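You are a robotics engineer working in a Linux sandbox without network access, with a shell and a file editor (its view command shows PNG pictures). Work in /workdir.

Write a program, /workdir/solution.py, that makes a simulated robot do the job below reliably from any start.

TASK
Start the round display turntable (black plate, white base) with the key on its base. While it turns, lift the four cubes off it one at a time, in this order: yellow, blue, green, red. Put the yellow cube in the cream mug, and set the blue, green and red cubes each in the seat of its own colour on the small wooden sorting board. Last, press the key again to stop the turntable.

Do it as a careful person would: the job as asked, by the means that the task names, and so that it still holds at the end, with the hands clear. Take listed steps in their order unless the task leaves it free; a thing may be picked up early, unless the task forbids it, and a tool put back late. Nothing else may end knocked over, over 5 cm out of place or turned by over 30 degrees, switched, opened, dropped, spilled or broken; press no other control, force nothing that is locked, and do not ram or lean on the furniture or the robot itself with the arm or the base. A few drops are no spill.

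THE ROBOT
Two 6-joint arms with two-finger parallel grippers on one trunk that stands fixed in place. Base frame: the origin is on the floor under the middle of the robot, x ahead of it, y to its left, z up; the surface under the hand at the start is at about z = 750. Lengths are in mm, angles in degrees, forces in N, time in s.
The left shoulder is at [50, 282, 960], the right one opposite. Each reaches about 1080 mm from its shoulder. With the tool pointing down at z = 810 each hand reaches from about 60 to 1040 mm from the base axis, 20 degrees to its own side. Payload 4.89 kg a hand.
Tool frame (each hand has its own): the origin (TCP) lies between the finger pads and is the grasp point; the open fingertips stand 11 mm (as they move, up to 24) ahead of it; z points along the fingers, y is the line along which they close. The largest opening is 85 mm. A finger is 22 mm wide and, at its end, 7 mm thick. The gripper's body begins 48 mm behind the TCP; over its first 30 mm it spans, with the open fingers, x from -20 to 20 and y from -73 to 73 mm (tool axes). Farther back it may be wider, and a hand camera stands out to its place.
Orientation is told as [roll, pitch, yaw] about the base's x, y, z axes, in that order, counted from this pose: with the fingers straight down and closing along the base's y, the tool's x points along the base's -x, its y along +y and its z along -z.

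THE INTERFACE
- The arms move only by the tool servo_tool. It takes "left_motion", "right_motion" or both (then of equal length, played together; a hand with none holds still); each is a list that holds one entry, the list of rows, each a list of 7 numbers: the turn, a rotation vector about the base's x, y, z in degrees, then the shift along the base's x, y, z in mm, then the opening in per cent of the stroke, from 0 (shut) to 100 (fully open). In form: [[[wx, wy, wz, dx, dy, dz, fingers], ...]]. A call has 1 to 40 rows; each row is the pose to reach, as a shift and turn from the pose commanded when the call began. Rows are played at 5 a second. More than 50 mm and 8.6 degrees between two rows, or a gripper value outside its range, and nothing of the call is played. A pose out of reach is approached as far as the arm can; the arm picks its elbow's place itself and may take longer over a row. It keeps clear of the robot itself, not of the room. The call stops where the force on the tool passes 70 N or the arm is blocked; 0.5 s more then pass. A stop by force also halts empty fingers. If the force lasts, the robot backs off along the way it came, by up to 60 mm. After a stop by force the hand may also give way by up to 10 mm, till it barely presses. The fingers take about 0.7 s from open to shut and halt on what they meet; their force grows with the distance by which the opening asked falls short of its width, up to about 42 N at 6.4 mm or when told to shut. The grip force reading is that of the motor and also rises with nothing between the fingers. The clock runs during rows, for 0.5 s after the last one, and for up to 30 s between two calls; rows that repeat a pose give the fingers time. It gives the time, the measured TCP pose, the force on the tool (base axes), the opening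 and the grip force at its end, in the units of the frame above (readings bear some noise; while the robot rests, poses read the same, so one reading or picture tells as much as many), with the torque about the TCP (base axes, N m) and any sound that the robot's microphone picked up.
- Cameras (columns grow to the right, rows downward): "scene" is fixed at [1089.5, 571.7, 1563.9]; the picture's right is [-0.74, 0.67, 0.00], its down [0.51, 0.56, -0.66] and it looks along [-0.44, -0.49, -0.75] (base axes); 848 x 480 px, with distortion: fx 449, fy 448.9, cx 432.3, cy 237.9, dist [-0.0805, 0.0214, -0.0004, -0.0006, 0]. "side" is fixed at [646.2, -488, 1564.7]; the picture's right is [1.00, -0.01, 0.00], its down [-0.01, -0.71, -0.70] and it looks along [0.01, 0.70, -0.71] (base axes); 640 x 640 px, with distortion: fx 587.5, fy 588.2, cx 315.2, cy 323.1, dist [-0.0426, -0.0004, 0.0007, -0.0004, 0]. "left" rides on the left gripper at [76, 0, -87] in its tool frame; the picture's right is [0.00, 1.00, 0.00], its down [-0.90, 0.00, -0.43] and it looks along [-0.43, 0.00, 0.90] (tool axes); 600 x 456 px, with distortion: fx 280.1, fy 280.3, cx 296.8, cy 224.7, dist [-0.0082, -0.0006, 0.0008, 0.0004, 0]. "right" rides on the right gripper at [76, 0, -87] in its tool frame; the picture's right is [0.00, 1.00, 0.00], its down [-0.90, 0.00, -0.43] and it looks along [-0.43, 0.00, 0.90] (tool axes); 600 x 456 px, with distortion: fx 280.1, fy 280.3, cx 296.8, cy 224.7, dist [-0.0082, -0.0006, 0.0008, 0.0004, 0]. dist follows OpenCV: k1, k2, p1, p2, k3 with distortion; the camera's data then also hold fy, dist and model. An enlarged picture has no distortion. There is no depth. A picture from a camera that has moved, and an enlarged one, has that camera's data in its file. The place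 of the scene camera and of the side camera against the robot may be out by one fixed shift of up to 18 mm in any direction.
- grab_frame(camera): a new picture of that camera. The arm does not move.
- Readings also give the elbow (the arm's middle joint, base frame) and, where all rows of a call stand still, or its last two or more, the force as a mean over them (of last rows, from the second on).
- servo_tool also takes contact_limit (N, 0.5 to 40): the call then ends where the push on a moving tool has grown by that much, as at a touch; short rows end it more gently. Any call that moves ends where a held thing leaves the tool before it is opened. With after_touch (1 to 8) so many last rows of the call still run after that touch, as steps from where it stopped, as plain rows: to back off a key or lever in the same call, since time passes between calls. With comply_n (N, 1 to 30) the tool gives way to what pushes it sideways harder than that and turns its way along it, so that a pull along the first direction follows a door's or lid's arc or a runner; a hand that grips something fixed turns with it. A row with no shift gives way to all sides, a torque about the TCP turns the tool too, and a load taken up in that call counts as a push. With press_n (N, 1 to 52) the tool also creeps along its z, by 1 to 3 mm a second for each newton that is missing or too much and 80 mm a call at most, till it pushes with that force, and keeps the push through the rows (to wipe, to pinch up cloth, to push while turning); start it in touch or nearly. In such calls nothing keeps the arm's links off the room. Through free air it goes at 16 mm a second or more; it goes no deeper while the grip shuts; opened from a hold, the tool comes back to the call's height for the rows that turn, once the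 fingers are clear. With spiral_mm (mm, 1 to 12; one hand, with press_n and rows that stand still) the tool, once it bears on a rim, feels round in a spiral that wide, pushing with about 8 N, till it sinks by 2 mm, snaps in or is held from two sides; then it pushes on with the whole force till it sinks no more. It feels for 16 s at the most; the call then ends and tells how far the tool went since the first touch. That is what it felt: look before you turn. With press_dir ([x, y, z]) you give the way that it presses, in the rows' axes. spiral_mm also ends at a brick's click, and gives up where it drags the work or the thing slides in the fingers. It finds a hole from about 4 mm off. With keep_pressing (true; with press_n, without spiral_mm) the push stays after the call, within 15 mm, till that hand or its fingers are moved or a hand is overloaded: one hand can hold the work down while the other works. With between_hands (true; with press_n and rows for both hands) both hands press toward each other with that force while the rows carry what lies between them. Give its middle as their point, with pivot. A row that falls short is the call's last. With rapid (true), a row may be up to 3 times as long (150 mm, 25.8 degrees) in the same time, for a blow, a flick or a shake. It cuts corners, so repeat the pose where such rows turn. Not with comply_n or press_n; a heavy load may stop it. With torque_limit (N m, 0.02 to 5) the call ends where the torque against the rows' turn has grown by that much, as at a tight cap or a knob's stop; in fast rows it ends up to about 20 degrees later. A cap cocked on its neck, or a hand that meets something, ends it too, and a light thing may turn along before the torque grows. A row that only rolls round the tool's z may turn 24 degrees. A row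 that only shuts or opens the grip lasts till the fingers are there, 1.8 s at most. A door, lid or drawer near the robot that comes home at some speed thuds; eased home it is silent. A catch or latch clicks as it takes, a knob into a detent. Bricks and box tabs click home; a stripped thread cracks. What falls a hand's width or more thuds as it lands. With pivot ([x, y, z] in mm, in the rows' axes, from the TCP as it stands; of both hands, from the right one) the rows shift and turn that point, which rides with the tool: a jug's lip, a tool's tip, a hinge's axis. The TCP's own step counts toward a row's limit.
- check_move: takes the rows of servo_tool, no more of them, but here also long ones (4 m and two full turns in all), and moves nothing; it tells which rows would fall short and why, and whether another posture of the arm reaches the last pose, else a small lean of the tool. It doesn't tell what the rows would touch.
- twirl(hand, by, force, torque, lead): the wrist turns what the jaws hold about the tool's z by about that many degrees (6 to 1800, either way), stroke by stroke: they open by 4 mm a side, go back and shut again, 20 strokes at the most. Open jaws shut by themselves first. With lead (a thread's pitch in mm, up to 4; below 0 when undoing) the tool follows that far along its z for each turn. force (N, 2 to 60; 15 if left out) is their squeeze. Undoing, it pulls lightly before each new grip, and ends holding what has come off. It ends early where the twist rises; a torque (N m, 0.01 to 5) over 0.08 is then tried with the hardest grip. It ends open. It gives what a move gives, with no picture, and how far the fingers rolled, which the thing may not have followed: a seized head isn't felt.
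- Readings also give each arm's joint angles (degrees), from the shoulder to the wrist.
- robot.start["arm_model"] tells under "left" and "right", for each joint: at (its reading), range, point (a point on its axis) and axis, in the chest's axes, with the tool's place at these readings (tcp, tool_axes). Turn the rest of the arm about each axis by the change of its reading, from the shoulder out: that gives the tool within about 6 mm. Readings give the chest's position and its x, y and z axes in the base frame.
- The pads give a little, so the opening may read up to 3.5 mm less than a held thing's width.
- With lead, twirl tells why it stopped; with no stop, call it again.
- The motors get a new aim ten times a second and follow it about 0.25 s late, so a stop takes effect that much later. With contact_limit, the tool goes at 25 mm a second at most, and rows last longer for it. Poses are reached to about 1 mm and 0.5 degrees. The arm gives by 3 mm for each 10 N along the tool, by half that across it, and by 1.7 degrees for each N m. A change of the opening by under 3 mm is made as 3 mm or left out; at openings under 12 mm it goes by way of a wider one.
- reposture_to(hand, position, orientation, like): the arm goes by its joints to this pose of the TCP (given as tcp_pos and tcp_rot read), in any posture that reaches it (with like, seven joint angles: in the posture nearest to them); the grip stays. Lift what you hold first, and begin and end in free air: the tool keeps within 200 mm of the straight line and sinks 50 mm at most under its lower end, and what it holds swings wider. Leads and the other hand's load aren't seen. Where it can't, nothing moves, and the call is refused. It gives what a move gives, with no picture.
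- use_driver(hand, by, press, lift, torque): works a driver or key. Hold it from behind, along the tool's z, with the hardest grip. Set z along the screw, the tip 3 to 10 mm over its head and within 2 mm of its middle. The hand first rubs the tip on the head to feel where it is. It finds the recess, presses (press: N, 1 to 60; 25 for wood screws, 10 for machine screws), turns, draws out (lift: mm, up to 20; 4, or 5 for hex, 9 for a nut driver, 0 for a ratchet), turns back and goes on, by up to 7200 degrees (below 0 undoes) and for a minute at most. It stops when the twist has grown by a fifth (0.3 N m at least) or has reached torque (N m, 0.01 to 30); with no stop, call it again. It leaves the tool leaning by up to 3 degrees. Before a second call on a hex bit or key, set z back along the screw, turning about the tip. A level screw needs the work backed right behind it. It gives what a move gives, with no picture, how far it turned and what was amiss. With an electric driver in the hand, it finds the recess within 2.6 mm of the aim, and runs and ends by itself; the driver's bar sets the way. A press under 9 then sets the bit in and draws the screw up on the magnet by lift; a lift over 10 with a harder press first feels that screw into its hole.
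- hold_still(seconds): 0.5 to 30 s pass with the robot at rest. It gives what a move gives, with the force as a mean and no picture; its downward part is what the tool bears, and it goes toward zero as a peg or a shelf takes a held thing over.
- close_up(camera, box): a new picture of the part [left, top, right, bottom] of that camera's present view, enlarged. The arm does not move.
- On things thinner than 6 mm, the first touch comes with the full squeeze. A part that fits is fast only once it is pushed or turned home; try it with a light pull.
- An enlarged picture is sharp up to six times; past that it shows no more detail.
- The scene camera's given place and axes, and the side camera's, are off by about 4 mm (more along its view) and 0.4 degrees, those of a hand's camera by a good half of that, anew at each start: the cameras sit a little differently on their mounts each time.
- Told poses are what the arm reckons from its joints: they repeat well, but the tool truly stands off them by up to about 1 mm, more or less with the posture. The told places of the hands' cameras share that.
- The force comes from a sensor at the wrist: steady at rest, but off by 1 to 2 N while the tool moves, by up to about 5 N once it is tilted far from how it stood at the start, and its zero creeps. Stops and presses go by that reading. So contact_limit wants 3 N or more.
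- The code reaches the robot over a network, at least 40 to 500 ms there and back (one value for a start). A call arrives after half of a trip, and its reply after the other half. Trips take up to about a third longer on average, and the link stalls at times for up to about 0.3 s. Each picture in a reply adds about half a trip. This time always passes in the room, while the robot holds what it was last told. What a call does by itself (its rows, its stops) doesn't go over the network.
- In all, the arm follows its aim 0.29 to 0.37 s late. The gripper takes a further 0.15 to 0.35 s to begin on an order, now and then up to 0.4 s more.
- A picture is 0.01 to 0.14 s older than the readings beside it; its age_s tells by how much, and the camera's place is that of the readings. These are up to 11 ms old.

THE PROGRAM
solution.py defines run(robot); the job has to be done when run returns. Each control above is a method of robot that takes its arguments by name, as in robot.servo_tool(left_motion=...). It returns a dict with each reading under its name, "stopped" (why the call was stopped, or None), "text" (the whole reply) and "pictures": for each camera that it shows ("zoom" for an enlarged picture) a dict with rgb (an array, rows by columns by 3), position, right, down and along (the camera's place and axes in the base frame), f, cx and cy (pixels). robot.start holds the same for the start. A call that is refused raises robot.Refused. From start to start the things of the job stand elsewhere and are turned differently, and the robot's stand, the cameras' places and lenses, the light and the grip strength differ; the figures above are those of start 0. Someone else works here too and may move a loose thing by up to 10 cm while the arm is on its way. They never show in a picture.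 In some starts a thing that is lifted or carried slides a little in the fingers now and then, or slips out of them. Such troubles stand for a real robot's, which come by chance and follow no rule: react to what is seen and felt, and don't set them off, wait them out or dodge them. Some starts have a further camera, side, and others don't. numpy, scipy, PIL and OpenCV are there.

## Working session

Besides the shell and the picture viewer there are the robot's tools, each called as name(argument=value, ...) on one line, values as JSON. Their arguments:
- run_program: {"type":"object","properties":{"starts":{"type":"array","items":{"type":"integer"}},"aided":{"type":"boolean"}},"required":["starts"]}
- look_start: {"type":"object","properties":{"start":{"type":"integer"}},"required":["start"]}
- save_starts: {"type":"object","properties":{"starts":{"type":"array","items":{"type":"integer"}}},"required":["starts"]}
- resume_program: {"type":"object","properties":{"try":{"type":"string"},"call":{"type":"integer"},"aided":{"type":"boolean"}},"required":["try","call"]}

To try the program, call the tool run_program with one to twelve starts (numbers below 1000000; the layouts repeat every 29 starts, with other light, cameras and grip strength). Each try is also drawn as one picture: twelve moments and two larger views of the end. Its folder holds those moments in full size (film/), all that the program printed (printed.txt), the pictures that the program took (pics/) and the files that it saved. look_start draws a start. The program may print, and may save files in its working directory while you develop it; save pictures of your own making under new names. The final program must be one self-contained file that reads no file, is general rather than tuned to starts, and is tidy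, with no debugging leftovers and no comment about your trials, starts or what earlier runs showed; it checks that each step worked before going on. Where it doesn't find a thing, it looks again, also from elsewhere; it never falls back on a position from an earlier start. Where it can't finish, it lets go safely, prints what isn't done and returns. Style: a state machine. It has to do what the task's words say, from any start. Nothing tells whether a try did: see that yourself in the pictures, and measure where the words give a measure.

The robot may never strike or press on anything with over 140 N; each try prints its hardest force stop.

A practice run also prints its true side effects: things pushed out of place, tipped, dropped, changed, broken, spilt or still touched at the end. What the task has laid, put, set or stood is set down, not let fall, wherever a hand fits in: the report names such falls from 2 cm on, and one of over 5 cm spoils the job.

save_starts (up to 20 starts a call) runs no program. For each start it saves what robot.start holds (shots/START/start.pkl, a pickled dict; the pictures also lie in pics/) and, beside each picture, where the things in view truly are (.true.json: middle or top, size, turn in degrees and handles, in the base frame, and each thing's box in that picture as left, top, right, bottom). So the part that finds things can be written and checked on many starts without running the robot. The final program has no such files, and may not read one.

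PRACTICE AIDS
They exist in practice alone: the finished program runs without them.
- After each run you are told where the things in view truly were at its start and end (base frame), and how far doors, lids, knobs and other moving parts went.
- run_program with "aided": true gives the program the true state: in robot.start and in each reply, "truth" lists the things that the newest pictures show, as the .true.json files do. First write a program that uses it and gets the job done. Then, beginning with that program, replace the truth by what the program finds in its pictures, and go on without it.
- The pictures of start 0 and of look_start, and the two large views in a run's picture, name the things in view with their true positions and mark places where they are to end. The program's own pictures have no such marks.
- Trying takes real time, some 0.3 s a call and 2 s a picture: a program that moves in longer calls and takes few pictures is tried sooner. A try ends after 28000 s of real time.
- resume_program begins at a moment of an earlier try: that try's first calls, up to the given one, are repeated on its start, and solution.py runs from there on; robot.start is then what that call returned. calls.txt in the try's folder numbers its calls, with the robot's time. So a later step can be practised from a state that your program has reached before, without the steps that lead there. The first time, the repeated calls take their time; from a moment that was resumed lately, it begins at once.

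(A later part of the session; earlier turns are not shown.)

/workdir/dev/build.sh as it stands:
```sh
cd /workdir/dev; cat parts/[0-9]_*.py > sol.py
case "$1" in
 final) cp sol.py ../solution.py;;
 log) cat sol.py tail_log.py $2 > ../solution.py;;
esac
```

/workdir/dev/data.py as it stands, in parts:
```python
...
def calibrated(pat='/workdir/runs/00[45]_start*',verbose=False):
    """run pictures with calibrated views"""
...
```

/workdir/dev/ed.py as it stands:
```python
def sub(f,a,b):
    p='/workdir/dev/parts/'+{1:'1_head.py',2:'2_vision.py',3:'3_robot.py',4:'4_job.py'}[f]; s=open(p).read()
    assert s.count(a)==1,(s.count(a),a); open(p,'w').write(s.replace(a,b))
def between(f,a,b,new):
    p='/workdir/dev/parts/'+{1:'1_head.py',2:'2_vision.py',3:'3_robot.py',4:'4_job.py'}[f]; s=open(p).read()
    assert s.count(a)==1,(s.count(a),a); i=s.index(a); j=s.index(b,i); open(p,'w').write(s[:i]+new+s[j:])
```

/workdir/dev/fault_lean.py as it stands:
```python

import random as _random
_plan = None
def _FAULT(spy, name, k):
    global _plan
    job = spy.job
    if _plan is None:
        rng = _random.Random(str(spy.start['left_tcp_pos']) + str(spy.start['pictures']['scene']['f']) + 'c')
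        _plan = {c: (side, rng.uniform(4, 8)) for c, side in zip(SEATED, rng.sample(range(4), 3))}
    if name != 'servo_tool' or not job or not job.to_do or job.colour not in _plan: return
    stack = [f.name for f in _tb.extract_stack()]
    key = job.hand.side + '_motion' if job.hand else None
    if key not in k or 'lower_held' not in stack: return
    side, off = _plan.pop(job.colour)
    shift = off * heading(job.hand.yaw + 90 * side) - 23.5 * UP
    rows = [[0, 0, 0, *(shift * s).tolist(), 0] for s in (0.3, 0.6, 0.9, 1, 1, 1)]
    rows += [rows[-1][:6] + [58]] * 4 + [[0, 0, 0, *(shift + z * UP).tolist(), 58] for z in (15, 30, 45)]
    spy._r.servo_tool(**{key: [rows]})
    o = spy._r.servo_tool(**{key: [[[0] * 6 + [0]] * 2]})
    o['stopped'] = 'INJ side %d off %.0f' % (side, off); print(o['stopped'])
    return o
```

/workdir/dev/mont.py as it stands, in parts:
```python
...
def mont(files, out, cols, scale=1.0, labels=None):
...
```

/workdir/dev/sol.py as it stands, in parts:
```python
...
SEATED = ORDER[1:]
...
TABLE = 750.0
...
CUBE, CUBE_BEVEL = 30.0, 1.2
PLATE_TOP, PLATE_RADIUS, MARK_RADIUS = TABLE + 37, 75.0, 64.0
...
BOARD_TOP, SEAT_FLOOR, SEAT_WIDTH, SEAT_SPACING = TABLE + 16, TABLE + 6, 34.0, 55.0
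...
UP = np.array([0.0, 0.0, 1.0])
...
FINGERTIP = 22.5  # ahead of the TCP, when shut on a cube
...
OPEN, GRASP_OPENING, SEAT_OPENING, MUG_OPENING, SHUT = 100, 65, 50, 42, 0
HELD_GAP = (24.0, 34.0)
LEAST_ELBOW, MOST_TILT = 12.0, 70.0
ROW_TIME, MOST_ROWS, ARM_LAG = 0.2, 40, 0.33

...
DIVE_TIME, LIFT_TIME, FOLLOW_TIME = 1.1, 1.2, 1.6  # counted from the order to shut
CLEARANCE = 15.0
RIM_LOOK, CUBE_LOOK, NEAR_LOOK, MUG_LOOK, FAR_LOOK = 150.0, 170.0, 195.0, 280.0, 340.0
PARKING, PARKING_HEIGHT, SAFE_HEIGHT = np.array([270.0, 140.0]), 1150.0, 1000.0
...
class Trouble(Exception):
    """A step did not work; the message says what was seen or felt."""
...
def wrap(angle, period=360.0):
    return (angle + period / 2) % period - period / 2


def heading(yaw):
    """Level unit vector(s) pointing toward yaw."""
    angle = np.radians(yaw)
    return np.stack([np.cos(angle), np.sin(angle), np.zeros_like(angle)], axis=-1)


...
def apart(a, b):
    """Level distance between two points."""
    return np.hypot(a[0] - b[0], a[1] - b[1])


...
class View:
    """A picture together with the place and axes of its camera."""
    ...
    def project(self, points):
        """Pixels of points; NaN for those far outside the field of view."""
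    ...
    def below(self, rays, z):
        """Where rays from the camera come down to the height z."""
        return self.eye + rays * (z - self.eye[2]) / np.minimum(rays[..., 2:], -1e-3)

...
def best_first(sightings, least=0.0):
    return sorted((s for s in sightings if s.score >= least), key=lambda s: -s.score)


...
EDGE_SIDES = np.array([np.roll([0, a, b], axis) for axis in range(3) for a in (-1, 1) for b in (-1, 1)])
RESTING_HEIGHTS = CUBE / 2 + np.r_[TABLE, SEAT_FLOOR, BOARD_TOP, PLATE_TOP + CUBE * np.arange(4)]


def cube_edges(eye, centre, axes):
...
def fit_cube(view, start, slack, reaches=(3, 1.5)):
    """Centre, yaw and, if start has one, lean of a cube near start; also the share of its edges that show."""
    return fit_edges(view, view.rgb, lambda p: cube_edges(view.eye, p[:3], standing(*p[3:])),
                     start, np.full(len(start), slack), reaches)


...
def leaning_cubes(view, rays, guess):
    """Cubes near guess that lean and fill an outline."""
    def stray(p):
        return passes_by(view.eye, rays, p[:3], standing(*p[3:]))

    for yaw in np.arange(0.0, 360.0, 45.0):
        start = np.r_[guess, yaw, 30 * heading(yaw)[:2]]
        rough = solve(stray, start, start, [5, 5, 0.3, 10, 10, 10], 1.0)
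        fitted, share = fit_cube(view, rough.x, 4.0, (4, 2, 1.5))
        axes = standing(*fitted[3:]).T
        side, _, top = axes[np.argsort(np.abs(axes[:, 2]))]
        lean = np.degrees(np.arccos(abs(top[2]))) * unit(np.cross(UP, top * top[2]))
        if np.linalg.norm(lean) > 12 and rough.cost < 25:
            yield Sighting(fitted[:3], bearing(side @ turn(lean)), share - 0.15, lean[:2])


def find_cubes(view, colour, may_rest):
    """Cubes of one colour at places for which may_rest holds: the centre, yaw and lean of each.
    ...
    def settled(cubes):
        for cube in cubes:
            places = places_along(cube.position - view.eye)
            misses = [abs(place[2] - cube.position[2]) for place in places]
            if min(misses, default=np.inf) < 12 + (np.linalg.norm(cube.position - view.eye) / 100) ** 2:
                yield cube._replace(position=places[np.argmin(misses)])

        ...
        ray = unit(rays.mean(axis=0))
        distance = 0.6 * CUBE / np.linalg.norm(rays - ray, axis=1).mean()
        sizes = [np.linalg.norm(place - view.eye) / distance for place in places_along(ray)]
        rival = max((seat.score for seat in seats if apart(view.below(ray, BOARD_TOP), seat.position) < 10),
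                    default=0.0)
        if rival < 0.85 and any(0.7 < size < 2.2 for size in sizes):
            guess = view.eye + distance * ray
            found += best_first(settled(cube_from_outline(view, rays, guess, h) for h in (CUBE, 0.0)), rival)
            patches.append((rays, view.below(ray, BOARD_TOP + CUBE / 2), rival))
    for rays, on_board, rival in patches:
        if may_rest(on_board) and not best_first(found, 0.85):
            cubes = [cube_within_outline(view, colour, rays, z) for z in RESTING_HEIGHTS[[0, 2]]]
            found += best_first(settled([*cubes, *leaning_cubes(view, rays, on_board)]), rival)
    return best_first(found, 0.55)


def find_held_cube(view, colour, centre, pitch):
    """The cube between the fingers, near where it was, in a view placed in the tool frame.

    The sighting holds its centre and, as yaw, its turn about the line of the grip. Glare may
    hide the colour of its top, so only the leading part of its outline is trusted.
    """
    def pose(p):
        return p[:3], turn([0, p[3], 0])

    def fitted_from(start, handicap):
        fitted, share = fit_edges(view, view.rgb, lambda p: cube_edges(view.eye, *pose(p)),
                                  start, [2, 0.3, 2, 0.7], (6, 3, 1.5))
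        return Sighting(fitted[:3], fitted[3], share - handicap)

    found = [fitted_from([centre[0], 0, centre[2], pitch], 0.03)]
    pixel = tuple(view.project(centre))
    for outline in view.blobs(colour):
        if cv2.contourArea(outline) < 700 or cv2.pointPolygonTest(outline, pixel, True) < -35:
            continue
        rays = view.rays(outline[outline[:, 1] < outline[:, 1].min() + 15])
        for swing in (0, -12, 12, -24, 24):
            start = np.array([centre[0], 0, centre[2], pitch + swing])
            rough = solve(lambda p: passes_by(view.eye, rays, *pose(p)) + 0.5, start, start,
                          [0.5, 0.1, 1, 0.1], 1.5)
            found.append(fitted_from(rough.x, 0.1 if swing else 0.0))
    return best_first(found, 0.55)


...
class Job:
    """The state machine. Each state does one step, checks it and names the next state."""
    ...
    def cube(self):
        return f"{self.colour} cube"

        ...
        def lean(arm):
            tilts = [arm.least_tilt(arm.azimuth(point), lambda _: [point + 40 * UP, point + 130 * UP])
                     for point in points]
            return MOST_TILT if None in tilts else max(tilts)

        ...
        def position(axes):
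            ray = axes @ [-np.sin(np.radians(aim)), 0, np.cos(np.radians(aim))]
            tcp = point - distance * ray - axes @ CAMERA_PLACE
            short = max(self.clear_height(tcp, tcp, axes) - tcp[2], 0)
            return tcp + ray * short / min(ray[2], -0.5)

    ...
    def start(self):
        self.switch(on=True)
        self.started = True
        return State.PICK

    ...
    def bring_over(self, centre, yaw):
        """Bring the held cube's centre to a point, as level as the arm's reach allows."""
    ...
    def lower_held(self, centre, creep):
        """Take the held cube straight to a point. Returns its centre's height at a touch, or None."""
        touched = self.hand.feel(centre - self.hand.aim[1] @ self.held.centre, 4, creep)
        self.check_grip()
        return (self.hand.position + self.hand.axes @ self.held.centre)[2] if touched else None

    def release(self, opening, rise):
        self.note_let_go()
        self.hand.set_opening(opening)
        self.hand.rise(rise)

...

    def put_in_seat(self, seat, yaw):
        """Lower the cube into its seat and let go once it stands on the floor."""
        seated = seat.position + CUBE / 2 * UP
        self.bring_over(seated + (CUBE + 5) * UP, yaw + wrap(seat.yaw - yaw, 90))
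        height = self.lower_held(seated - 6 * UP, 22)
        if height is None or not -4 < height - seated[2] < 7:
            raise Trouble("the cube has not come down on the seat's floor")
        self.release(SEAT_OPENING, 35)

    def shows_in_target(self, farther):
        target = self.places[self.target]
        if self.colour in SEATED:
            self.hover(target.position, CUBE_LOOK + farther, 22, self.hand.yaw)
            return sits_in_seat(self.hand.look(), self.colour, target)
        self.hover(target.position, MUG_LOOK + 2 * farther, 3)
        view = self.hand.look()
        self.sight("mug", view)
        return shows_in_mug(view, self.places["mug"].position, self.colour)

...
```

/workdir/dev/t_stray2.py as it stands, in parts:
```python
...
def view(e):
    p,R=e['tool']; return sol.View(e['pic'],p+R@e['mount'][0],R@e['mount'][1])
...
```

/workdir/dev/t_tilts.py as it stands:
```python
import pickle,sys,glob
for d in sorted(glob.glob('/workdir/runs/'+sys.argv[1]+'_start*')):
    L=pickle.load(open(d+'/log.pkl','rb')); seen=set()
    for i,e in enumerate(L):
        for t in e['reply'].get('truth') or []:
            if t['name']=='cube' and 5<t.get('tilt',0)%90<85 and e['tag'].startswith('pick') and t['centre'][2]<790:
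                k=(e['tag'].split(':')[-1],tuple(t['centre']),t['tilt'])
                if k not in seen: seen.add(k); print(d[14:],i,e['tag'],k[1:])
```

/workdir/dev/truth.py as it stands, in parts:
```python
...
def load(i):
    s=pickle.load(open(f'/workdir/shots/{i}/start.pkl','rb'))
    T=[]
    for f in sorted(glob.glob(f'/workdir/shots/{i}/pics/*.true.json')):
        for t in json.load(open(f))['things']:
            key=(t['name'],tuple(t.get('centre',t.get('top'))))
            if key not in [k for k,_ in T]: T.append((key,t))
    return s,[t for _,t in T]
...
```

run_program(starts=[3001,3008,3014], aided=true)

```text
start 3001: the program ran to its end; ended at 295 s after 124 calls; force stops 0; side effects: none; picture: runs/023_start3001/film.png
truly, at the start (base frame, mm): turntable key middle [588.0, 190.0, 772.0], slid to -0.0 (shut 0.0, open 2.0); cube middle [655.0, 122.0, 892.0], turned -135.0 degrees; cocoa mug top [937.0, 149.0, 757.0], turned -86.0 degrees; cube middle [655.0, 122.0, 862.0], turned -135.0 degrees; blue seat of the sorting board top [433.0, -58.0, 756.0], turned -135.0 degrees; cube middle [655.0, 122.0, 832.0], turned -135.0 degrees; green seat of the sorting board top [472.0, -19.0, 756.0], turned -135.0 degrees; cube middle [655.0, 122.0, 802.0], turned -135.0 degrees; red seat of the sorting board top [511.0, 20.0, 756.0], turned -135.0 degrees; sorting board middle [472.0, -19.0, 758.0], turned -135.0 degrees; turntable plate middle [655.0, 122.0, 784.0], turned to -0.0 degrees (shut 0.0, open 360.0); display turntable middle [644.0, 134.0, 765.0], turned -135.0 degrees
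truly, at the end (base frame, mm): turntable key middle [588.0, 190.0, 772.0], slid to -0.0 (shut 0.0, open 2.0); cube middle [941.0, 148.0, 772.0], turned -17.0 degrees; cocoa mug top [937.0, 149.0, 757.0], turned -86.0 degrees; cube middle [658.0, 121.0, 832.0], turned -38.0 degrees; blue seat of the sorting board top [434.0, -59.0, 756.0], turned -135.0 degrees; cube middle [669.0, 67.0, 802.0], turned -77.0 degrees; green seat of the sorting board top [472.0, -20.0, 756.0], turned -135.0 degrees; cube middle [652.0, 128.0, 802.0], turned -29.0 degrees; red seat of the sorting board top [511.0, 19.0, 756.0], turned -135.0 degrees
truly, parts that move: turntable key slides from 0 (shut) to 2 (open) mm: -0 at the start, -0 to -0 on the way, -0 at the end; turntable plate turns from 0 (shut) to 360 (open) degrees: -0 at the start, -0 to 6098 on the way, 6098 at the end; read key slides from 0 (shut) to 2 (open) mm: -0 at the start, -0 to -0 on the way, -0 at the end
The yellow cube is in the mug.
INJ side 3 off 4
PLACE: the fingers are empty
The blue cube has slipped out of the fingers.
PLACE: the cube has not come down on the seat's floor
PLACE: the cube has not come down on the seat's floor
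PLACE: the cube has not come down on the seat's floor
PLACE: the cube has not come down on the seat's floor
PLACE: the cube has not come down on the seat's floor
PLACE: the cube has not come down on the seat's floor
PLACE: the cube has not come down on the seat's floor
PLACE: the cube has not come down on the seat's floor
PLACE: the cube has not come down on the seat's floor
PLACE: the cube has not come down on the seat's floor
PLACE: the cube has not come down on the seat's floor
PLACE does not succeed.
GIVE_UP: the plate still turns
Not done: placing the blue cube, placing the green cube, placing the red cube, stopping the turntable.

start 3008: the program ran to its end; ended at 269 s after 125 calls; force stops 0; side effects: none; picture: runs/023_start3008/film.png
truly, at the start (base frame, mm): turntable key middle [696.0, 54.0, 772.0], slid to -0.0 (shut 0.0, open 2.0); cube middle [764.0, -14.0, 892.0], turned -135.0 degrees; cocoa mug top [1003.0, 246.0, 757.0], turned -90.0 degrees; cube middle [764.0, -14.0, 862.0], turned -135.0 degrees; blue seat of the sorting board top [541.0, -194.0, 756.0], turned -135.0 degrees; cube middle [764.0, -14.0, 832.0], turned -135.0 degrees; green seat of the sorting board top [580.0, -155.0, 756.0], turned -135.0 degrees; cube middle [764.0, -14.0, 802.0], turned -135.0 degrees; red seat of the sorting board top [619.0, -117.0, 756.0], turned -135.0 degrees; sorting board middle [580.0, -155.0, 758.0], turned -135.0 degrees; barrel plug middle [800.0, -331.0, 755.0], turned 63.0 degrees
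truly, at the end (base frame, mm): turntable key middle [696.0, 54.0, 772.0], slid to -0.0 (shut 0.0, open 2.0); cube middle [1002.0, 235.0, 772.0], turned 88.0 degrees; cocoa mug top [1003.0, 246.0, 757.0], turned -90.0 degrees; cube middle [764.0, -10.0, 862.0], turned 87.0 degrees; blue seat of the sorting board top [541.0, -195.0, 756.0], turned -135.0 degrees; cube middle [760.0, -20.0, 832.0], turned 109.0 degrees; green seat of the sorting board top [580.0, -156.0, 756.0], turned -135.0 degrees; cube middle [760.0, -19.0, 802.0], turned 110.0 degrees; red seat of the sorting board top [619.0, -117.0, 756.0], turned -135.0 degrees
truly, parts that move: turntable key slides from 0 (shut) to 2 (open) mm: -0 at the start, -0 to -0 on the way, -0 at the end; turntable plate turns from 0 (shut) to 360 (open) degrees: 0 at the start, 0 to 5289.5 on the way, 5289.5 at the end; read key slides from 0 (shut) to 2 (open) mm: -0 at the start, -0 to -0 on the way, -0 at the end
The yellow cube is in the mug.
INJ side 3 off 6
PLACE: the fingers are empty
The blue cube has slipped out of the fingers.
PLACE: the cube has not come down on the seat's floor
PLACE: the cube has not come down on the seat's floor
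PLACE: the cube has not come down on the seat's floor
PLACE: the cube has not come down on the seat's floor
PLACE: the cube has not come down on the seat's floor
PLACE: the cube has not come down on the seat's floor
PLACE: the cube has not come down on the seat's floor
PLACE: the cube has not come down on the seat's floor
PLACE: the cube has not come down on the seat's floor
PLACE: the cube has not come down on the seat's floor
PLACE: the cube has not come down on the seat's floor
PLACE does not succeed.
Not done: placing the blue cube, placing the green cube, placing the red cube.

start 3014: the program ran to its end; ended at 287 s after 124 calls; force stops 0; side effects: none; picture: runs/023_start3014/film.png
truly, at the start (base frame, mm): turntable key middle [650.0, 57.0, 772.0], slid to -0.0 (shut 0.0, open 2.0); cube middle [718.0, -11.0, 892.0], turned -135.0 degrees; cocoa mug top [941.0, 165.0, 757.0], turned -173.0 degrees; cube middle [718.0, -11.0, 862.0], turned -135.0 degrees; blue seat of the sorting board top [495.0, -191.0, 756.0], turned -135.0 degrees; cube middle [718.0, -11.0, 832.0], turned -135.0 degrees; green seat of the sorting board top [534.0, -152.0, 756.0], turned -135.0 degrees; cube middle [718.0, -11.0, 802.0], turned -135.0 degrees; red seat of the sorting board top [573.0, -113.0, 756.0], turned -135.0 degrees; barrel plug middle [730.0, -402.0, 755.0], turned 63.0 degrees; ferrite bead middle [785.0, -423.0, 756.0], turned 65.0 degrees; bauble middle [974.0, -483.0, 1032.0], turned -105.0 degrees; sorting board middle [534.0, -152.0, 758.0], turned -135.0 degrees; bauble middle [1051.0, -400.0, 1110.0], turned -137.0 degrees; turntable plate middle [718.0, -11.0, 784.0], turned to 0.0 degrees (shut 0.0, open 360.0);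 bauble middle [1062.0, -359.0, 1032.0], turned -146.0 degrees
truly, at the end (base frame, mm): turntable key middle [650.0, 57.0, 772.0], slid to -0.0 (shut 0.0, open 2.0); cube middle [946.0, 164.0, 772.0], turned -16.0 degrees; cocoa mug top [941.0, 165.0, 757.0], turned -173.0 degrees; cube middle [718.0, -12.0, 862.0], turned 34.0 degrees; blue seat of the sorting board top [495.0, -191.0, 756.0], turned -135.0 degrees; cube middle [725.0, -11.0, 832.0], turned 63.0 degrees; green seat of the sorting board top [534.0, -152.0, 756.0], turned -135.0 degrees; cube middle [725.0, -11.0, 802.0], turned 63.0 degrees; red seat of the sorting board top [573.0, -113.0, 756.0], turned -135.0 degrees
truly, parts that move: turntable key slides from 0 (shut) to 2 (open) mm: -0 at the start, -0 to -0 on the way, -0 at the end; turntable plate turns from 0 (shut) to 360 (open) degrees: 0 at the start, 0 to 5602.6 on the way, 5602.6 at the end; read key slides from 0 (shut) to 2 (open) mm: -0 at the start, -0 to -0 on the way, -0 at the end
The yellow cube is in the mug.
INJ side 0 off 7
PLACE: the fingers are empty
The blue cube has slipped out of the fingers.
PLACE: the cube has not come down on the seat's floor
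PLACE: the cube has not come down on the seat's floor
PLACE: the cube has not come down on the seat's floor
PLACE: the cube has not come down on the seat's floor
PLACE: the cube has not come down on the seat's floor
PLACE: the cube has not come down on the seat's floor
PLACE: the cube has not come down on the seat's floor
PLACE: the cube has not come down on the seat's floor
PLACE: the cube has not come down on the seat's floor
PLACE: the cube has not come down on the seat's floor
PLACE: the cube has not come down on the seat's floor
PLACE does not succeed.
Not done: placing the blue cube, placing the green cube, placing the red cube.
```

```bash
cd /workdir/dev; cat > t_tr.py <<'E'
import pickle,sys,re
d='/workdir/runs/'+sys.argv[1]; a,b=int(sys.argv[2]),int(sys.argv[3])
L=pickle.load(open(d+'/log.pkl','rb')); on=False
for l in open(d+'/trace.txt'):
    m=re.match(r'(\d+) ',l)
    if m:
        i=int(m.group(1)); on=a<=i<=b
        if on and 'hold_still' not in l:
            T=[(t['centre'],t['yaw'],t.get('tilt')) for t in L[i]['reply'].get('truth') or [] if t['name']=='cube' and abs(t['centre'][0]-float(sys.argv[4]))<60] if 'grab' in l else ''
            print(re.sub(r' F \[.*?\]','',l.rstrip())[:135],T)
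    elif on and ('cube' in l or 'held' in l): print(l.rstrip())
E
python t_tr.py 023_start3001 46 66 433; python t_tr.py 023_start3014 46 64 495
```

```text
46 servo_tool place/put_in_seat/feel:blue 130.1 left [429.2, -59.1, 848.6] [0.1, 0.3, -44.8] gap 0.0 INJ side 3 off 4 [] 
47 servo_tool search:blue 132.5 left [408.3, -32.3, 1008.4] [0.1, -9.4, -52.5] gap 0.0  [] 
        > blue cube ([429.2, -59.1, 765.0], 0.0, 0.0)
        > held None
48 servo_tool search:blue 135.4 left [408.3, -32.4, 1008.3] [0.1, -9.3, -52.5] gap 85.0  [] 
49 grab_frame search:blue [([433.0, -58.0, 775.0], -45.0, 22)]
50 servo_tool pick:blue 140.4 left [437.2, -56.2, 861.1] [-0.3, -5.3, -130.4] gap 85.0  [] 
        > blue cube ([437.3, -55.8, 765.0], 49.9, 0.86)
52 grab_frame pick:blue [([433.0, -58.0, 775.0], -45.0, 22)]
54 servo_tool pick/take:blue 149.9 left [451.2, -42.4, 841.2] [-26.9, 3.9, -47.3] gap 54.7  [] 
        > blue cube ([433.5, -54.6, 781.0], -46.3, 0.85)
55 servo_tool pick/take/feel:blue 151.8 left [451.4, -42.3, 826.0] [-26.9, 3.9, -47.4] gap 54.7  [] 
56 servo_tool pick/take:blue 157.1 left [453.2, -40.4, 829.7] [-26.8, 3.9, -47.3] gap 30.2  [] 
57 servo_tool place:blue 159.4 left [443.2, -67.8, 885.3] [0.0, -4.9, -45.0] gap 30.2  [] 
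        > held ([-0.1, 1.0, 24.4], 0.0)
58 grab_frame place:blue [([447.0, -71.0, 855.0], -45.0, 11)]
59 servo_tool place/put_in_seat:blue 164.3 left [434.5, -58.2, 811.7] [0.1, -0.4, -45.0] gap 30.2  [] 
        > held ([1.9, 0.1, 1.2], 0.0)
60 servo_tool place/put_in_seat/feel:blue 165.7 left [434.5, -58.4, 811.7] [0.2, -0.4, -45.0] gap 30.2 stopped in row 2 (left hand): th 
61 servo_tool place:blue 167.9 left [446.6, -71.1, 907.6] [-0.2, 0.4, -44.5] gap 30.2  [] 
62 grab_frame place:blue [([448.0, -73.0, 877.0], -45.0, 6)]
63 servo_tool place/put_in_seat:blue 171.9 left [433.9, -57.4, 810.6] [-0.4, 0.0, -44.6] gap 29.9  [] 
64 servo_tool place/put_in_seat/feel:blue 173.4 left [434.1, -57.6, 809.3] [-0.3, -0.1, -44.6] gap 29.9 stopped in row 3 (left hand): t 
65 servo_tool place:blue 175.3 left [448.0, -73.4, 862.1] [0.0, -4.7, -45.1] gap 29.9  [] 
66 grab_frame place:blue [([451.0, -77.0, 833.0], -45.0, 10)]
46 servo_tool place/put_in_seat/feel:blue 122.5 left [497.7, -195.8, 848.6] [-0.1, -0.1, -45.3] gap 0.0 INJ side 0 off 7 [] 
47 servo_tool search:blue 124.7 left [478.4, -169.1, 1008.1] [0.2, -9.0, -54.3] gap 0.0  [] 
        > blue cube ([497.7, -195.8, 765.0], 0.0, 0.0)
        > held None
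48 servo_tool search:blue 127.2 left [478.3, -169.2, 1007.9] [0.2, -9.0, -54.3] gap 85.3  [] 
49 grab_frame search:blue [([495.0, -191.0, 776.0], -138.0, 22)]
50 servo_tool pick:blue 131.8 left [491.3, -192.5, 877.7] [0.2, -5.0, -48.7] gap 85.3  [] 
        > blue cube ([491.0, -192.0, 781.0], 41.6, 0.85)
52 grab_frame pick:blue [([495.0, -191.0, 776.0], -138.0, 22)]
54 servo_tool pick/take:blue 140.7 left [479.3, -171.7, 840.1] [-5.2, -29.3, -47.0] gap 55.1  [] 
        > blue cube ([491.4, -191.7, 781.0], 41.4, 0.69)
55 servo_tool pick/take/feel:blue 142.5 left [478.4, -171.2, 825.3] [-5.2, -29.3, -47.0] gap 55.1  [] 
56 servo_tool pick/take:blue 147.8 left [478.0, -169.5, 829.2] [-5.2, -29.3, -47.5] gap 30.3  [] 
57 servo_tool place:blue 150.1 left [504.1, -203.0, 885.0] [-0.2, -5.2, -45.4] gap 30.3  [] 
        > held ([1.2, 0.2, 24.7], 0.0)
58 grab_frame place:blue [([507.0, -202.0, 855.0], -135.0, 5)]
59 servo_tool place/put_in_seat:blue 154.0 left [493.7, -193.1, 830.3] [0.0, 0.0, -45.1] gap 30.3  [] 
60 servo_tool place/put_in_seat/feel:blue 156.2 left [494.0, -193.2, 810.3] [0.0, 0.0, -45.1] gap 30.3 stopped in row 7 (left hand): th 
61 servo_tool place:blue 158.2 left [507.8, -207.1, 907.4] [0.0, 0.0, -45.1] gap 30.3  [] 
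62 grab_frame place:blue [([508.0, -204.0, 877.0], -135.0, 8)]
63 servo_tool place/put_in_seat:blue 162.2 left [494.6, -192.6, 830.7] [0.0, 0.0, -45.1] gap 30.3  [] 
64 servo_tool place/put_in_seat/feel:blue 164.5 left [495.0, -192.7, 811.4] [0.0, -0.1, -45.1] gap 30.3 stopped in row 7 (left hand): t 
```

```bash
cd /workdir/dev; cat > t_held4.py <<'E'
from sol import *; from data import *; from mont import mont
import pickle
ims=[]; L=[]
for d in ('023_start3001','023_start3008','023_start3014'):
    n=0
    for e in calibrated('/workdir/runs/'+d):
        if e['tag']!='place:blue': continue
        p,R=e['tool']; cube=min((x for x in e['now'] if x['name']=='cube'),key=lambda x:np.linalg.norm(x['centre']-p))
        c=R.T@(cube['centre']-p); v=View(e['pic'],*e['mount'][:2]); n+=1
        f=find_held_cube(v,'blue',np.array([0,0,24.5]),0.0)
        if n<=4: print(e['file'][14:],c.round(1),cube.get('tilt'),[(s.position.round(1).tolist(),round(s.yaw),round(s.score,2)) for s in f[:3]])
        if n in(1,2,3): ims.append(cv2.resize(np.uint8(v.rgb[230:410,207:387,::-1]),(300,300),interpolation=cv2.INTER_CUBIC))
mont(ims[:3]+ims[6:],'/tmp/m.png',3,1)
E
python t_held4.py
```

```text
023_start3001/pics/060_left.png [-2.   0.  20.4] 0 [([-1.6, 0.0, 21.2], 3, np.float64(0.8)), ([-0.9, -0.2, 23.3], 2, np.float64(0.61))]
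023_start3001/pics/080_left.png [-2.3  0.4 30.6] 11 []
023_start3001/pics/085_left.png [-2.5 -0.3 30.6] 6 [([-2.1, 0.1, 31.3], -1, np.float64(0.55))]
023_start3001/pics/089_left.png [-2.3 -0.4 29.4] 10 [([-2.2, 0.1, 30.6], -3, np.float64(0.79)), ([-1.8, 0.1, 29.8], -9, np.float64(0.6)), ([-1.9, 0.1, 29.8], -9, np.float64(0.6))]
023_start3008/pics/060_left.png [-1.6  0.1 21. ] 0 [([-0.8, 0.0, 21.8], 0, np.float64(0.77)), ([-0.8, 0.0, 21.8], 0, np.float64(0.76))]
023_start3008/pics/080_left.png [-2.4  1.5 30. ] 12 []
023_start3008/pics/084_left.png [-2.1  1.8 30.5] 9 []
023_start3008/pics/089_left.png [-2.9  1.7 30.6] 12 []
023_start3014/pics/060_left.png [-0.4  1.8 20.4] 0 [([-1.0, 0.0, 21.1], 2, np.float64(0.8)), ([-2.0, -0.3, 23.6], 1, np.float64(0.61))]
023_start3014/pics/080_left.png [ 1.4  2.9 30. ] 5 []
023_start3014/pics/085_left.png [ 2.1  2.3 30.4] 8 []
023_start3014/pics/089_left.png [ 1.9  3.2 30.6] 5 []
```

View /tmp/m.png

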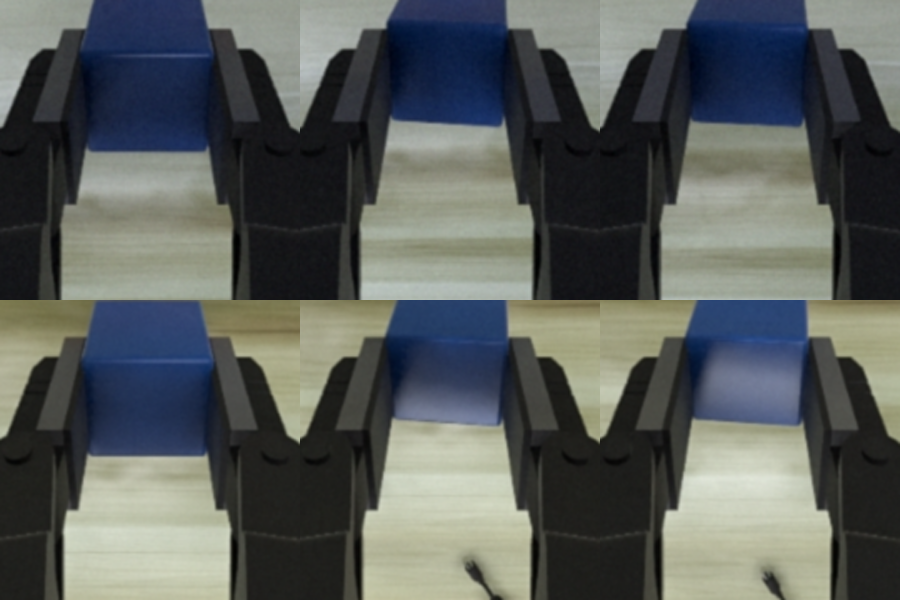

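```bash
cd /workdir/dev; cp -r parts parts_v4; cat > t_lean2.py <<'E'
from sol import *; from data import *
import pickle,os
if not os.path.exists('/tmp/lean.pkl'):
    L=[]
    for pat in ('023_*','021_start2012','016_start2','014_*','015_*'):
        for e in calibrated('/workdir/runs/'+pat):
            tag,_,col=e['tag'].partition(':')
            if tag not in('search','pick','check','review') or col not in SEATED: continue
            t=next(t for t in e['now']+e['T'] if t['name'].startswith(col+' seat'))
            for c in e['now']:
                if c['name']=='cube' and 8<c.get('tilt',0)%90<82 and c['centre'][2]<790 and apart(c['centre'],t['top'])<25:
                    px=e['view'].project(np.array(c['centre']))
                    if 60<px[0]<540 and 40<px[1]<330: L.append(dict(file=e['file'][14:],tag=tag,col=col,pic=e['pic'],eye=e['view'].eye,axes=e['view'].axes,c=c))
    pickle.dump(L,open('/tmp/lean.pkl','wb'))
for e in pickle.load(open('/tmp/lean.pkl','rb')):
    v=View(e['pic'],e['eye'],e['axes']); c=e['c']
    f=find_cubes(v,e['col'],lambda p:p[2]<787 and apart(p,c['centre'])<60)
    print(e['file'][:22],e['tag'],c['centre'][2],c['tilt'],[((s.position-c['centre']).round(1).tolist(),round(wrap(s.yaw-c['yaw'],90)),round(np.linalg.norm(s.lean)),round(float(s.score),2)) for s in f[:1]])
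E
echo before; python t_lean2.py
python - <<'E'
from ed import *
sub(2,'''RESTING_HEIGHTS = CUBE / 2 + np.r_[TABLE, SEAT_FLOOR, BOARD_TOP, PLATE_TOP + CUBE * np.arange(4)]
''','''RESTING_HEIGHTS = CUBE / 2 + np.r_[TABLE, SEAT_FLOOR, BOARD_TOP, PLATE_TOP + CUBE * np.arange(4)]
LEANING_HEIGHT = SEAT_FLOOR + 0.65 * CUBE  # of a cube's centre, with one side on a seat's rim
''')
sub(2,'''    """Cubes near guess that lean and fill an outline."""''','''    """Cubes near guess, and at its height, that lean and fill an outline."""''')
sub(2,'''        fitted, share = fit_cube(view, rough.x, 4.0, (4, 2, 1.5))
        axes''','''        fitted, share = fit_cube(view, rough.x, [4, 4, 0.1, 4, 4, 4], (4, 2, 1.5))
        axes''')
sub(2,'''            patches.append((rays, view.below(ray, BOARD_TOP + CUBE / 2), rival))''','''            patches.append((rays, view.below(ray, LEANING_HEIGHT), rival))''')
sub(2,'''            found += best_first(settled([*cubes, *leaning_cubes(view, rays, on_board)]), rival)''','''            found += best_first([*settled(cubes), *leaning_cubes(view, rays, on_board)], rival)''')
E
sh build.sh; echo after; python t_lean2.py
```

```text
before
023_start3001/pics/068 search 775.0 22 [([4.3, 2.1, -10.0], 5, 0, 0.86)]
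023_start3001/pics/072 pick 775.0 22 [([0.4, 3.4, 6.0], -1, 27, 0.85)]
023_start3008/pics/068 search 776.0 22 [([3.5, 1.6, -11.0], 2, 0, 0.89)]
023_start3008/pics/072 pick 776.0 22 [([-0.8, 2.2, 5.0], -2, 31, 0.85)]
023_start3014/pics/068 search 776.0 22 [([-1.1, -3.1, -5.0], 0, 23, 0.85)]
023_start3014/pics/072 pick 776.0 22 [([-1.2, -3.9, -11.0], -1, 0, 0.66)]
021_start2012/pics/083 check 775.0 21 [([-1.5, 2.6, 6.0], 0, 22, 0.85)]
021_start2012/pics/112 review 775.0 21 [([-1.5, 2.0, 6.0], 0, 22, 0.85)]
021_start2012/pics/115 review 775.0 21 [([-2.6, -0.0, 6.0], -2, 26, 0.85)]
014_start14/pics/112_l check 780.0 33 [([-0.1, 0.0, 1.0], -4, 34, 0.74)]
014_start14/pics/114_l check 780.0 33 [([0.0, 0.0, 1.0], -4, 34, 0.83)]
014_start14/pics/117_l search 780.0 33 [([0.5, -0.0, 1.0], -5, 30, 0.85)]
014_start14/pics/120_l pick 780.0 33 [([-0.2, 0.3, 1.0], -5, 31, 0.72)]
014_start14/pics/132_l pick 780.0 32 [([-0.4, 0.7, 1.0], -4, 33, 0.85)]
014_start14/pics/144_l pick 780.0 31 [([-0.7, 1.2, 1.0], -5, 31, 0.72)]
014_start14/pics/155_l pick 780.0 31 [([-0.5, 0.5, 1.0], -5, 32, 0.85)]
014_start14/pics/166_l pick 780.0 31 [([-1.0, 0.2, 1.0], -5, 30, 0.77)]
014_start14/pics/177_l pick 780.0 31 [([-6.7, 1.8, 1.0], -10, 0, 0.73)]
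014_start14/pics/189_l pick 780.0 30 [([-0.9, 0.2, 1.0], -4, 30, 0.78)]
014_start14/pics/193_l pick 780.0 30 [([0.1, 0.0, 1.0], -4, 32, 0.85)]
after
023_start3001/pics/068 search 775.0 22 [([4.3, 2.1, -10.0], 5, 0, 0.86)]
023_start3001/pics/072 pick 775.0 22 [([0.2, 0.9, 0.4], 0, 24, 0.76)]
023_start3008/pics/068 search 776.0 22 [([3.5, 1.6, -11.0], 2, 0, 0.89)]
023_start3008/pics/072 pick 776.0 22 [([-1.9, -2.8, -1.1], 2, 33, 0.71)]
023_start3014/pics/068 search 776.0 22 [([-2.6, -2.5, -0.8], -1, 24, 0.85)]
023_start3014/pics/072 pick 776.0 22 [([0.3, -2.3, -1.4], 1, 30, 0.76)]
021_start2012/pics/083 check 775.0 21 [([-0.2, 0.4, 0.8], 0, 22, 0.85)]
021_start2012/pics/112 review 775.0 21 [([-0.6, -1.0, 0.4], -1, 22, 0.85)]
021_start2012/pics/115 review 775.0 21 [([-0.1, -0.8, -0.2], 0, 24, 0.85)]
014_start14/pics/112_l check 780.0 33 [([-0.4, -8.1, -15.0], -11, 0, 0.68)]
014_start14/pics/114_l check 780.0 33 [([1.7, -1.6, -4.1], -4, 35, 0.83)]
014_start14/pics/117_l search 780.0 33 [([2.1, -1.6, -4.7], -5, 31, 0.85)]
014_start14/pics/120_l pick 780.0 33 [([1.4, -1.9, -4.0], -3, 36, 0.72)]
014_start14/pics/132_l pick 780.0 32 [([1.1, -0.9, -4.2], -4, 34, 0.85)]
014_start14/pics/144_l pick 780.0 31 [([1.0, -0.5, -3.9], -3, 34, 0.69)]
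014_start14/pics/155_l pick 780.0 31 [([1.5, -1.2, -5.0], -4, 33, 0.83)]
014_start14/pics/166_l pick 780.0 31 [([1.1, -1.7, -4.5], -5, 31, 0.66)]
014_start14/pics/177_l pick 780.0 31 [([-6.7, 1.8, 1.0], -10, 0, 0.73)]
014_start14/pics/189_l pick 780.0 30 [([1.1, -8.1, -15.0], -11, 0, 0.74)]
014_start14/pics/193_l pick 780.0 30 [([-1.2, -1.6, -4.7], -4, 32, 0.75)]
```

```bash
cd /workdir/dev; python - <<'E'
from ed import *
sub(2,'SEAT_FLOOR + 0.65 * CUBE','SEAT_FLOOR + 0.7 * CUBE')
sub(2,'''            found.append(fitted_from(rough.x, 0.1 if swing else 0.0))
    return best_first(found, 0.55)
''','''            found.append(fitted_from(rough.x, 0.1 if swing else 0.0))
    return best_first((cube for cube in found if HELD_DEPTH[0] < cube.position[2] < HELD_DEPTH[1]), 0.55)
''')
sub(1,'''HELD_GAP = (24.0, 34.0)
''','''HELD_GAP = (24.0, 34.0)
HELD_DEPTH = (FINGERTIP - 9, FINGERTIP + CUBE / 2)  # where along the fingers a held cube's centre can be
''')
between(4,'    def put_in_seat(','    def shows_in_target(','''    def put_in_seat(self, seat, yaw):
        """Lower the cube into its seat and let go once it stands on the floor.

        Repeated attempts also feel for the seat a little to each side.
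        """
        seated = seat.position + CUBE / 2 * UP
        yaw += wrap(seat.yaw - yaw, 90)
        sides = heading(yaw + np.array([90.0, 270, 0, 180, 45, 225, 135, 315])) if self.attempt else []
        for centre in [seated, *(seated + NUDGE * side for side in sides)]:
            self.bring_over(centre + (CUBE + 5) * UP, yaw)
            height = self.lower_held(centre - 6 * UP, 22)
            if height is None or height < seated[2] - 4:
                break
            if height < seated[2] + 7:
                return self.release(SEAT_OPENING, 35)
        raise Trouble("the cube has not come down on the seat's floor")

''')
sub(1,'''CLEARANCE = 15.0
''','''CLEARANCE, NUDGE = 15.0, 3.0
''')
E
sh build.sh log fault_lean.py; awk 'length>110{print FILENAME": "FNR": "length}' parts/*.py
```

```text
(no output)
```

run_program(starts=[3001,3008,3014], aided=true)

```text
start 3001: the program ran to its end; ended at 380 s after 150 calls; force stops 0; side effects: none; picture: runs/024_start3001/film.png
truly, at the start (base frame, mm): turntable key middle [588.0, 190.0, 772.0], slid to -0.0 (shut 0.0, open 2.0); cube middle [655.0, 122.0, 892.0], turned -135.0 degrees; cocoa mug top [937.0, 149.0, 757.0], turned -86.0 degrees; cube middle [655.0, 122.0, 862.0], turned -135.0 degrees; blue seat of the sorting board top [433.0, -58.0, 756.0], turned -135.0 degrees; cube middle [655.0, 122.0, 832.0], turned -135.0 degrees; green seat of the sorting board top [472.0, -19.0, 756.0], turned -135.0 degrees; cube middle [655.0, 122.0, 802.0], turned -135.0 degrees; red seat of the sorting board top [511.0, 20.0, 756.0], turned -135.0 degrees; sorting board middle [472.0, -19.0, 758.0], turned -135.0 degrees; turntable plate middle [655.0, 122.0, 784.0],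 turned to -0.0 degrees (shut 0.0, open 360.0); display turntable middle [644.0, 134.0, 765.0], turned -135.0 degrees
truly, at the end (base frame, mm): turntable key middle [588.0, 190.0, 772.0], slid to -0.0 (shut 0.0, open 2.0); cube middle [942.0, 149.0, 772.0], turned -14.0 degrees; cocoa mug top [937.0, 149.0, 757.0], turned -86.0 degrees; cube middle [432.0, -57.0, 771.0], turned -44.0 degrees; blue seat of the sorting board top [433.0, -58.0, 756.0], turned -135.0 degrees; cube middle [470.0, -20.0, 771.0], turned 135.0 degrees; green seat of the sorting board top [472.0, -19.0, 756.0], turned -135.0 degrees; cube middle [511.0, 20.0, 771.0], turned -135.0 degrees; red seat of the sorting board top [511.0, 20.0, 756.0], turned -135.0 degrees
truly, parts that move: turntable key slides from 0 (shut) to 2 (open) mm: -0 at the start, -0 to -0 on the way, -0 at the end; turntable plate turns from 0 (shut) to 360 (open) degrees: -0 at the start, -0 to 7810.7 on the way, 7810.7 at the end; read key slides from 0 (shut) to 2 (open) mm: -0 at the start, -0 to -0 on the way, -0 at the end
The yellow cube is in the mug.
INJ side 3 off 4
PLACE: the fingers are empty
The blue cube has slipped out of the fingers.
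The blue cube is in the blue seat.
INJ side 0 off 5
PLACE: the fingers are empty
The green cube has slipped out of the fingers.
The green cube is in the green seat.
INJ side 2 off 7
PLACE: the fingers are empty
The red cube has slipped out of the fingers.
The red cube is in the red seat.
The job is done.

start 3008: the program ran to its end; ended at 408 s after 187 calls; force stops 0; side effects: none; picture: runs/024_start3008/film.png
truly, at the start (base frame, mm): turntable key middle [696.0, 54.0, 772.0], slid to -0.0 (shut 0.0, open 2.0); cube middle [764.0, -14.0, 892.0], turned -135.0 degrees; cocoa mug top [1003.0, 246.0, 757.0], turned -90.0 degrees; cube middle [764.0, -14.0, 862.0], turned -135.0 degrees; blue seat of the sorting board top [541.0, -194.0, 756.0], turned -135.0 degrees; cube middle [764.0, -14.0, 832.0], turned -135.0 degrees; green seat of the sorting board top [580.0, -155.0, 756.0], turned -135.0 degrees; cube middle [764.0, -14.0, 802.0], turned -135.0 degrees; red seat of the sorting board top [619.0, -117.0, 756.0], turned -135.0 degrees; sorting board middle [580.0, -155.0, 758.0], turned -135.0 degrees; barrel plug middle [800.0, -331.0, 755.0], turned 63.0 degrees
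truly, at the end (base frame, mm): turntable key middle [696.0, 54.0, 772.0], slid to -0.0 (shut 0.0, open 2.0); cube middle [1011.0, 245.0, 772.0], turned -13.0 degrees; cube middle [542.0, -194.0, 771.0], turned -134.0 degrees; blue seat of the sorting board top [543.0, -193.0, 756.0], turned -135.0 degrees; cube middle [581.0, -154.0, 771.0], turned -135.0 degrees; green seat of the sorting board top [582.0, -155.0, 756.0], turned -135.0 degrees; cube middle [622.0, -116.0, 771.0], turned 135.0 degrees; red seat of the sorting board top [622.0, -116.0, 756.0], turned -135.0 degrees
truly, parts that move: turntable key slides from 0 (shut) to 2 (open) mm: -0 at the start, -0 to -0 on the way, -0 at the end; turntable plate turns from 0 (shut) to 360 (open) degrees: 0 at the start, 0 to 8706.4 on the way, 8706.4 at the end; read key slides from 0 (shut) to 2 (open) mm: -0 at the start, -0 to -0 on the way, -0 at the end
The yellow cube is in the mug.
INJ side 3 off 6
PLACE: the fingers are empty
The blue cube has slipped out of the fingers.
The blue cube is in the blue seat.
INJ side 0 off 6
PLACE: the fingers are empty
The green cube has slipped out of the fingers.
The green cube is in the green seat.
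INJ side 1 off 8
PLACE: the fingers are empty
The red cube has slipped out of the fingers.
The red cube is in the red seat.
The green cube is not seen in the green seat.
The green cube is in the green seat.
The job is done.

start 3014: the program ran to its end; ended at 362 s after 152 calls; force stops 0; side effects: none; picture: runs/024_start3014/film.png
truly, at the start (base frame, mm): turntable key middle [650.0, 57.0, 772.0], slid to -0.0 (shut 0.0, open 2.0); cube middle [718.0, -11.0, 892.0], turned -135.0 degrees; cocoa mug top [941.0, 165.0, 757.0], turned -173.0 degrees; cube middle [718.0, -11.0, 862.0], turned -135.0 degrees; blue seat of the sorting board top [495.0, -191.0, 756.0], turned -135.0 degrees; cube middle [718.0, -11.0, 832.0], turned -135.0 degrees; green seat of the sorting board top [534.0, -152.0, 756.0], turned -135.0 degrees; cube middle [718.0, -11.0, 802.0], turned -135.0 degrees; red seat of the sorting board top [573.0, -113.0, 756.0], turned -135.0 degrees; barrel plug middle [730.0, -402.0, 755.0], turned 63.0 degrees; ferrite bead middle [785.0, -423.0, 756.0], turned 65.0 degrees; bauble middle [974.0, -483.0, 1032.0], turned -105.0 degrees; sorting board middle [534.0, -152.0, 758.0], turned -135.0 degrees; bauble middle [1051.0, -400.0, 1110.0], turned -137.0 degrees; turntable plate middle [718.0, -11.0, 784.0], turned to 0.0 degrees (shut 0.0, open 360.0); bauble middle [1062.0, -359.0, 1032.0], turned -146.0 degrees
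truly, at the end (base frame, mm): turntable key middle [650.0, 57.0, 772.0], slid to -0.0 (shut 0.0, open 2.0); cube middle [946.0, 164.0, 772.0], turned -106.0 degrees; cocoa mug top [941.0, 165.0, 757.0], turned -173.0 degrees; cube middle [495.0, -194.0, 771.0], turned -44.0 degrees; blue seat of the sorting board top [497.0, -193.0, 756.0], turned -134.0 degrees; cube middle [535.0, -154.0, 771.0], turned 46.0 degrees; green seat of the sorting board top [535.0, -153.0, 756.0], turned -134.0 degrees; cube middle [573.0, -114.0, 771.0], turned -44.0 degrees; red seat of the sorting board top [574.0, -114.0, 756.0], turned -134.0 degrees
truly, parts that move: turntable key slides from 0 (shut) to 2 (open) mm: -0 at the start, -0 to -0 on the way, -0 at the end; turntable plate turns from 0 (shut) to 360 (open) degrees: 0 at the start, 0 to 7428.7 on the way, 7428.7 at the end; read key slides from 0 (shut) to 2 (open) mm: -0 at the start, -0 to -0 on the way, -0 at the end
The yellow cube is in the mug.
INJ side 0 off 7
PLACE: the fingers are empty
The blue cube has slipped out of the fingers.
The blue cube is in the blue seat.
INJ side 3 off 7
PLACE: the fingers are empty
The green cube has slipped out of the fingers.
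The green cube is in the green seat.
INJ side 2 off 6
PLACE: the fingers are empty
The red cube has slipped out of the fingers.
The red cube is in the red seat.
The job is done.
```

```bash
cd /workdir/dev; python t_tilts.py 024 | cut -c1-100; n=$(grep -m1 'review:green' /workdir/runs/024_start3008/trace.txt | cut -d' ' -f1); python t_tr.py 024_start3008 $n $((n+4)) 581; grep 'green seat' /workdir/runs/024_start3008/trace.txt | tail -4
cat > fault_bias.py <<'E'

import random as _random
_note_held = Job.note_held
_bias = {}
def _biased(self, view):
    if self.colour not in SEATED: return _note_held(self, view)
    if self.colour not in _bias:
        rng = _random.Random(str(self.robot.start['pictures']['scene']['f']) + self.colour)
        _bias[self.colour] = rng.uniform(3, 4.5) * heading(rng.uniform(0, 360)), self.held; print('BIAS', _bias[self.colour][0].round(1))
    bias, self.held = _bias[self.colour]
    _note_held(self, view); self.held = self.held._replace(centre=self.held.centre + bias)
Job.note_held = _biased
E
sh build.sh log fault_bias.py
```

```text
024_start3001 50 pick:blue ((432.0, -57.0, 775.0), 22)
024_start3001 80 pick:green ((472.0, -19.0, 776.0), 22)
024_start3001 110 pick:red ((509.0, 21.0, 776.0), 24)
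024_start3008 51 pick:blue ((540.0, -193.0, 775.0), 21)
024_start3008 87 pick:green ((579.0, -156.0, 776.0), 22)
024_start3008 123 pick:red ((620.0, -115.0, 776.0), 24)
024_start3008 129 pick/take:red ((585.0, -153.0, 776.0), 64)
024_start3008 147 pick:green ((585.0, -153.0, 776.0), 64)
024_start3014 50 pick:blue ((496.0, -191.0, 776.0), 23)
024_start3014 82 pick:green ((533.0, -154.0, 776.0), 23)
024_start3014 112 pick:red ((573.0, -112.0, 776.0), 24)
140 servo_tool review:green 321.2 left [590.3, -163.5, 826.6] [0.2, 0.1, -45.7] gap 42.0  [] 
141 grab_frame review:green [([542.0, -194.0, 771.0], -134.0, 0), ([585.0, -153.0, 776.0], 138.0, 64), ([622.0, -116.0, 771.0], 135.0, 0)]
142 servo_tool review:green 323.1 left [571.0, -144.4, 891.5] [0.2, 0.1, -45.7] gap 42.0  [] 
143 grab_frame review:green [([542.0, -194.0, 771.0], -134.0, 0), ([585.0, -153.0, 776.0], 138.0, 64), ([622.0, -116.0, 771.0], 135.0, 0)]
144 servo_tool search:green 325.5 left [537.4, -108.8, 1027.1] [-0.1, -14.0, -47.8] gap 42.0  [] 
        > green seat ([577.9, -154.9, 756.0], 44.8, 0.88)
        > green seat ([577.7, -155.3, 756.0], 44.7, 0.8)
        > green seat ([581.2, -153.9, 756.0], 44.4, 0.9)
        > green seat ([581.2, -154.0, 756.0], 44.5, 0.97)
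```

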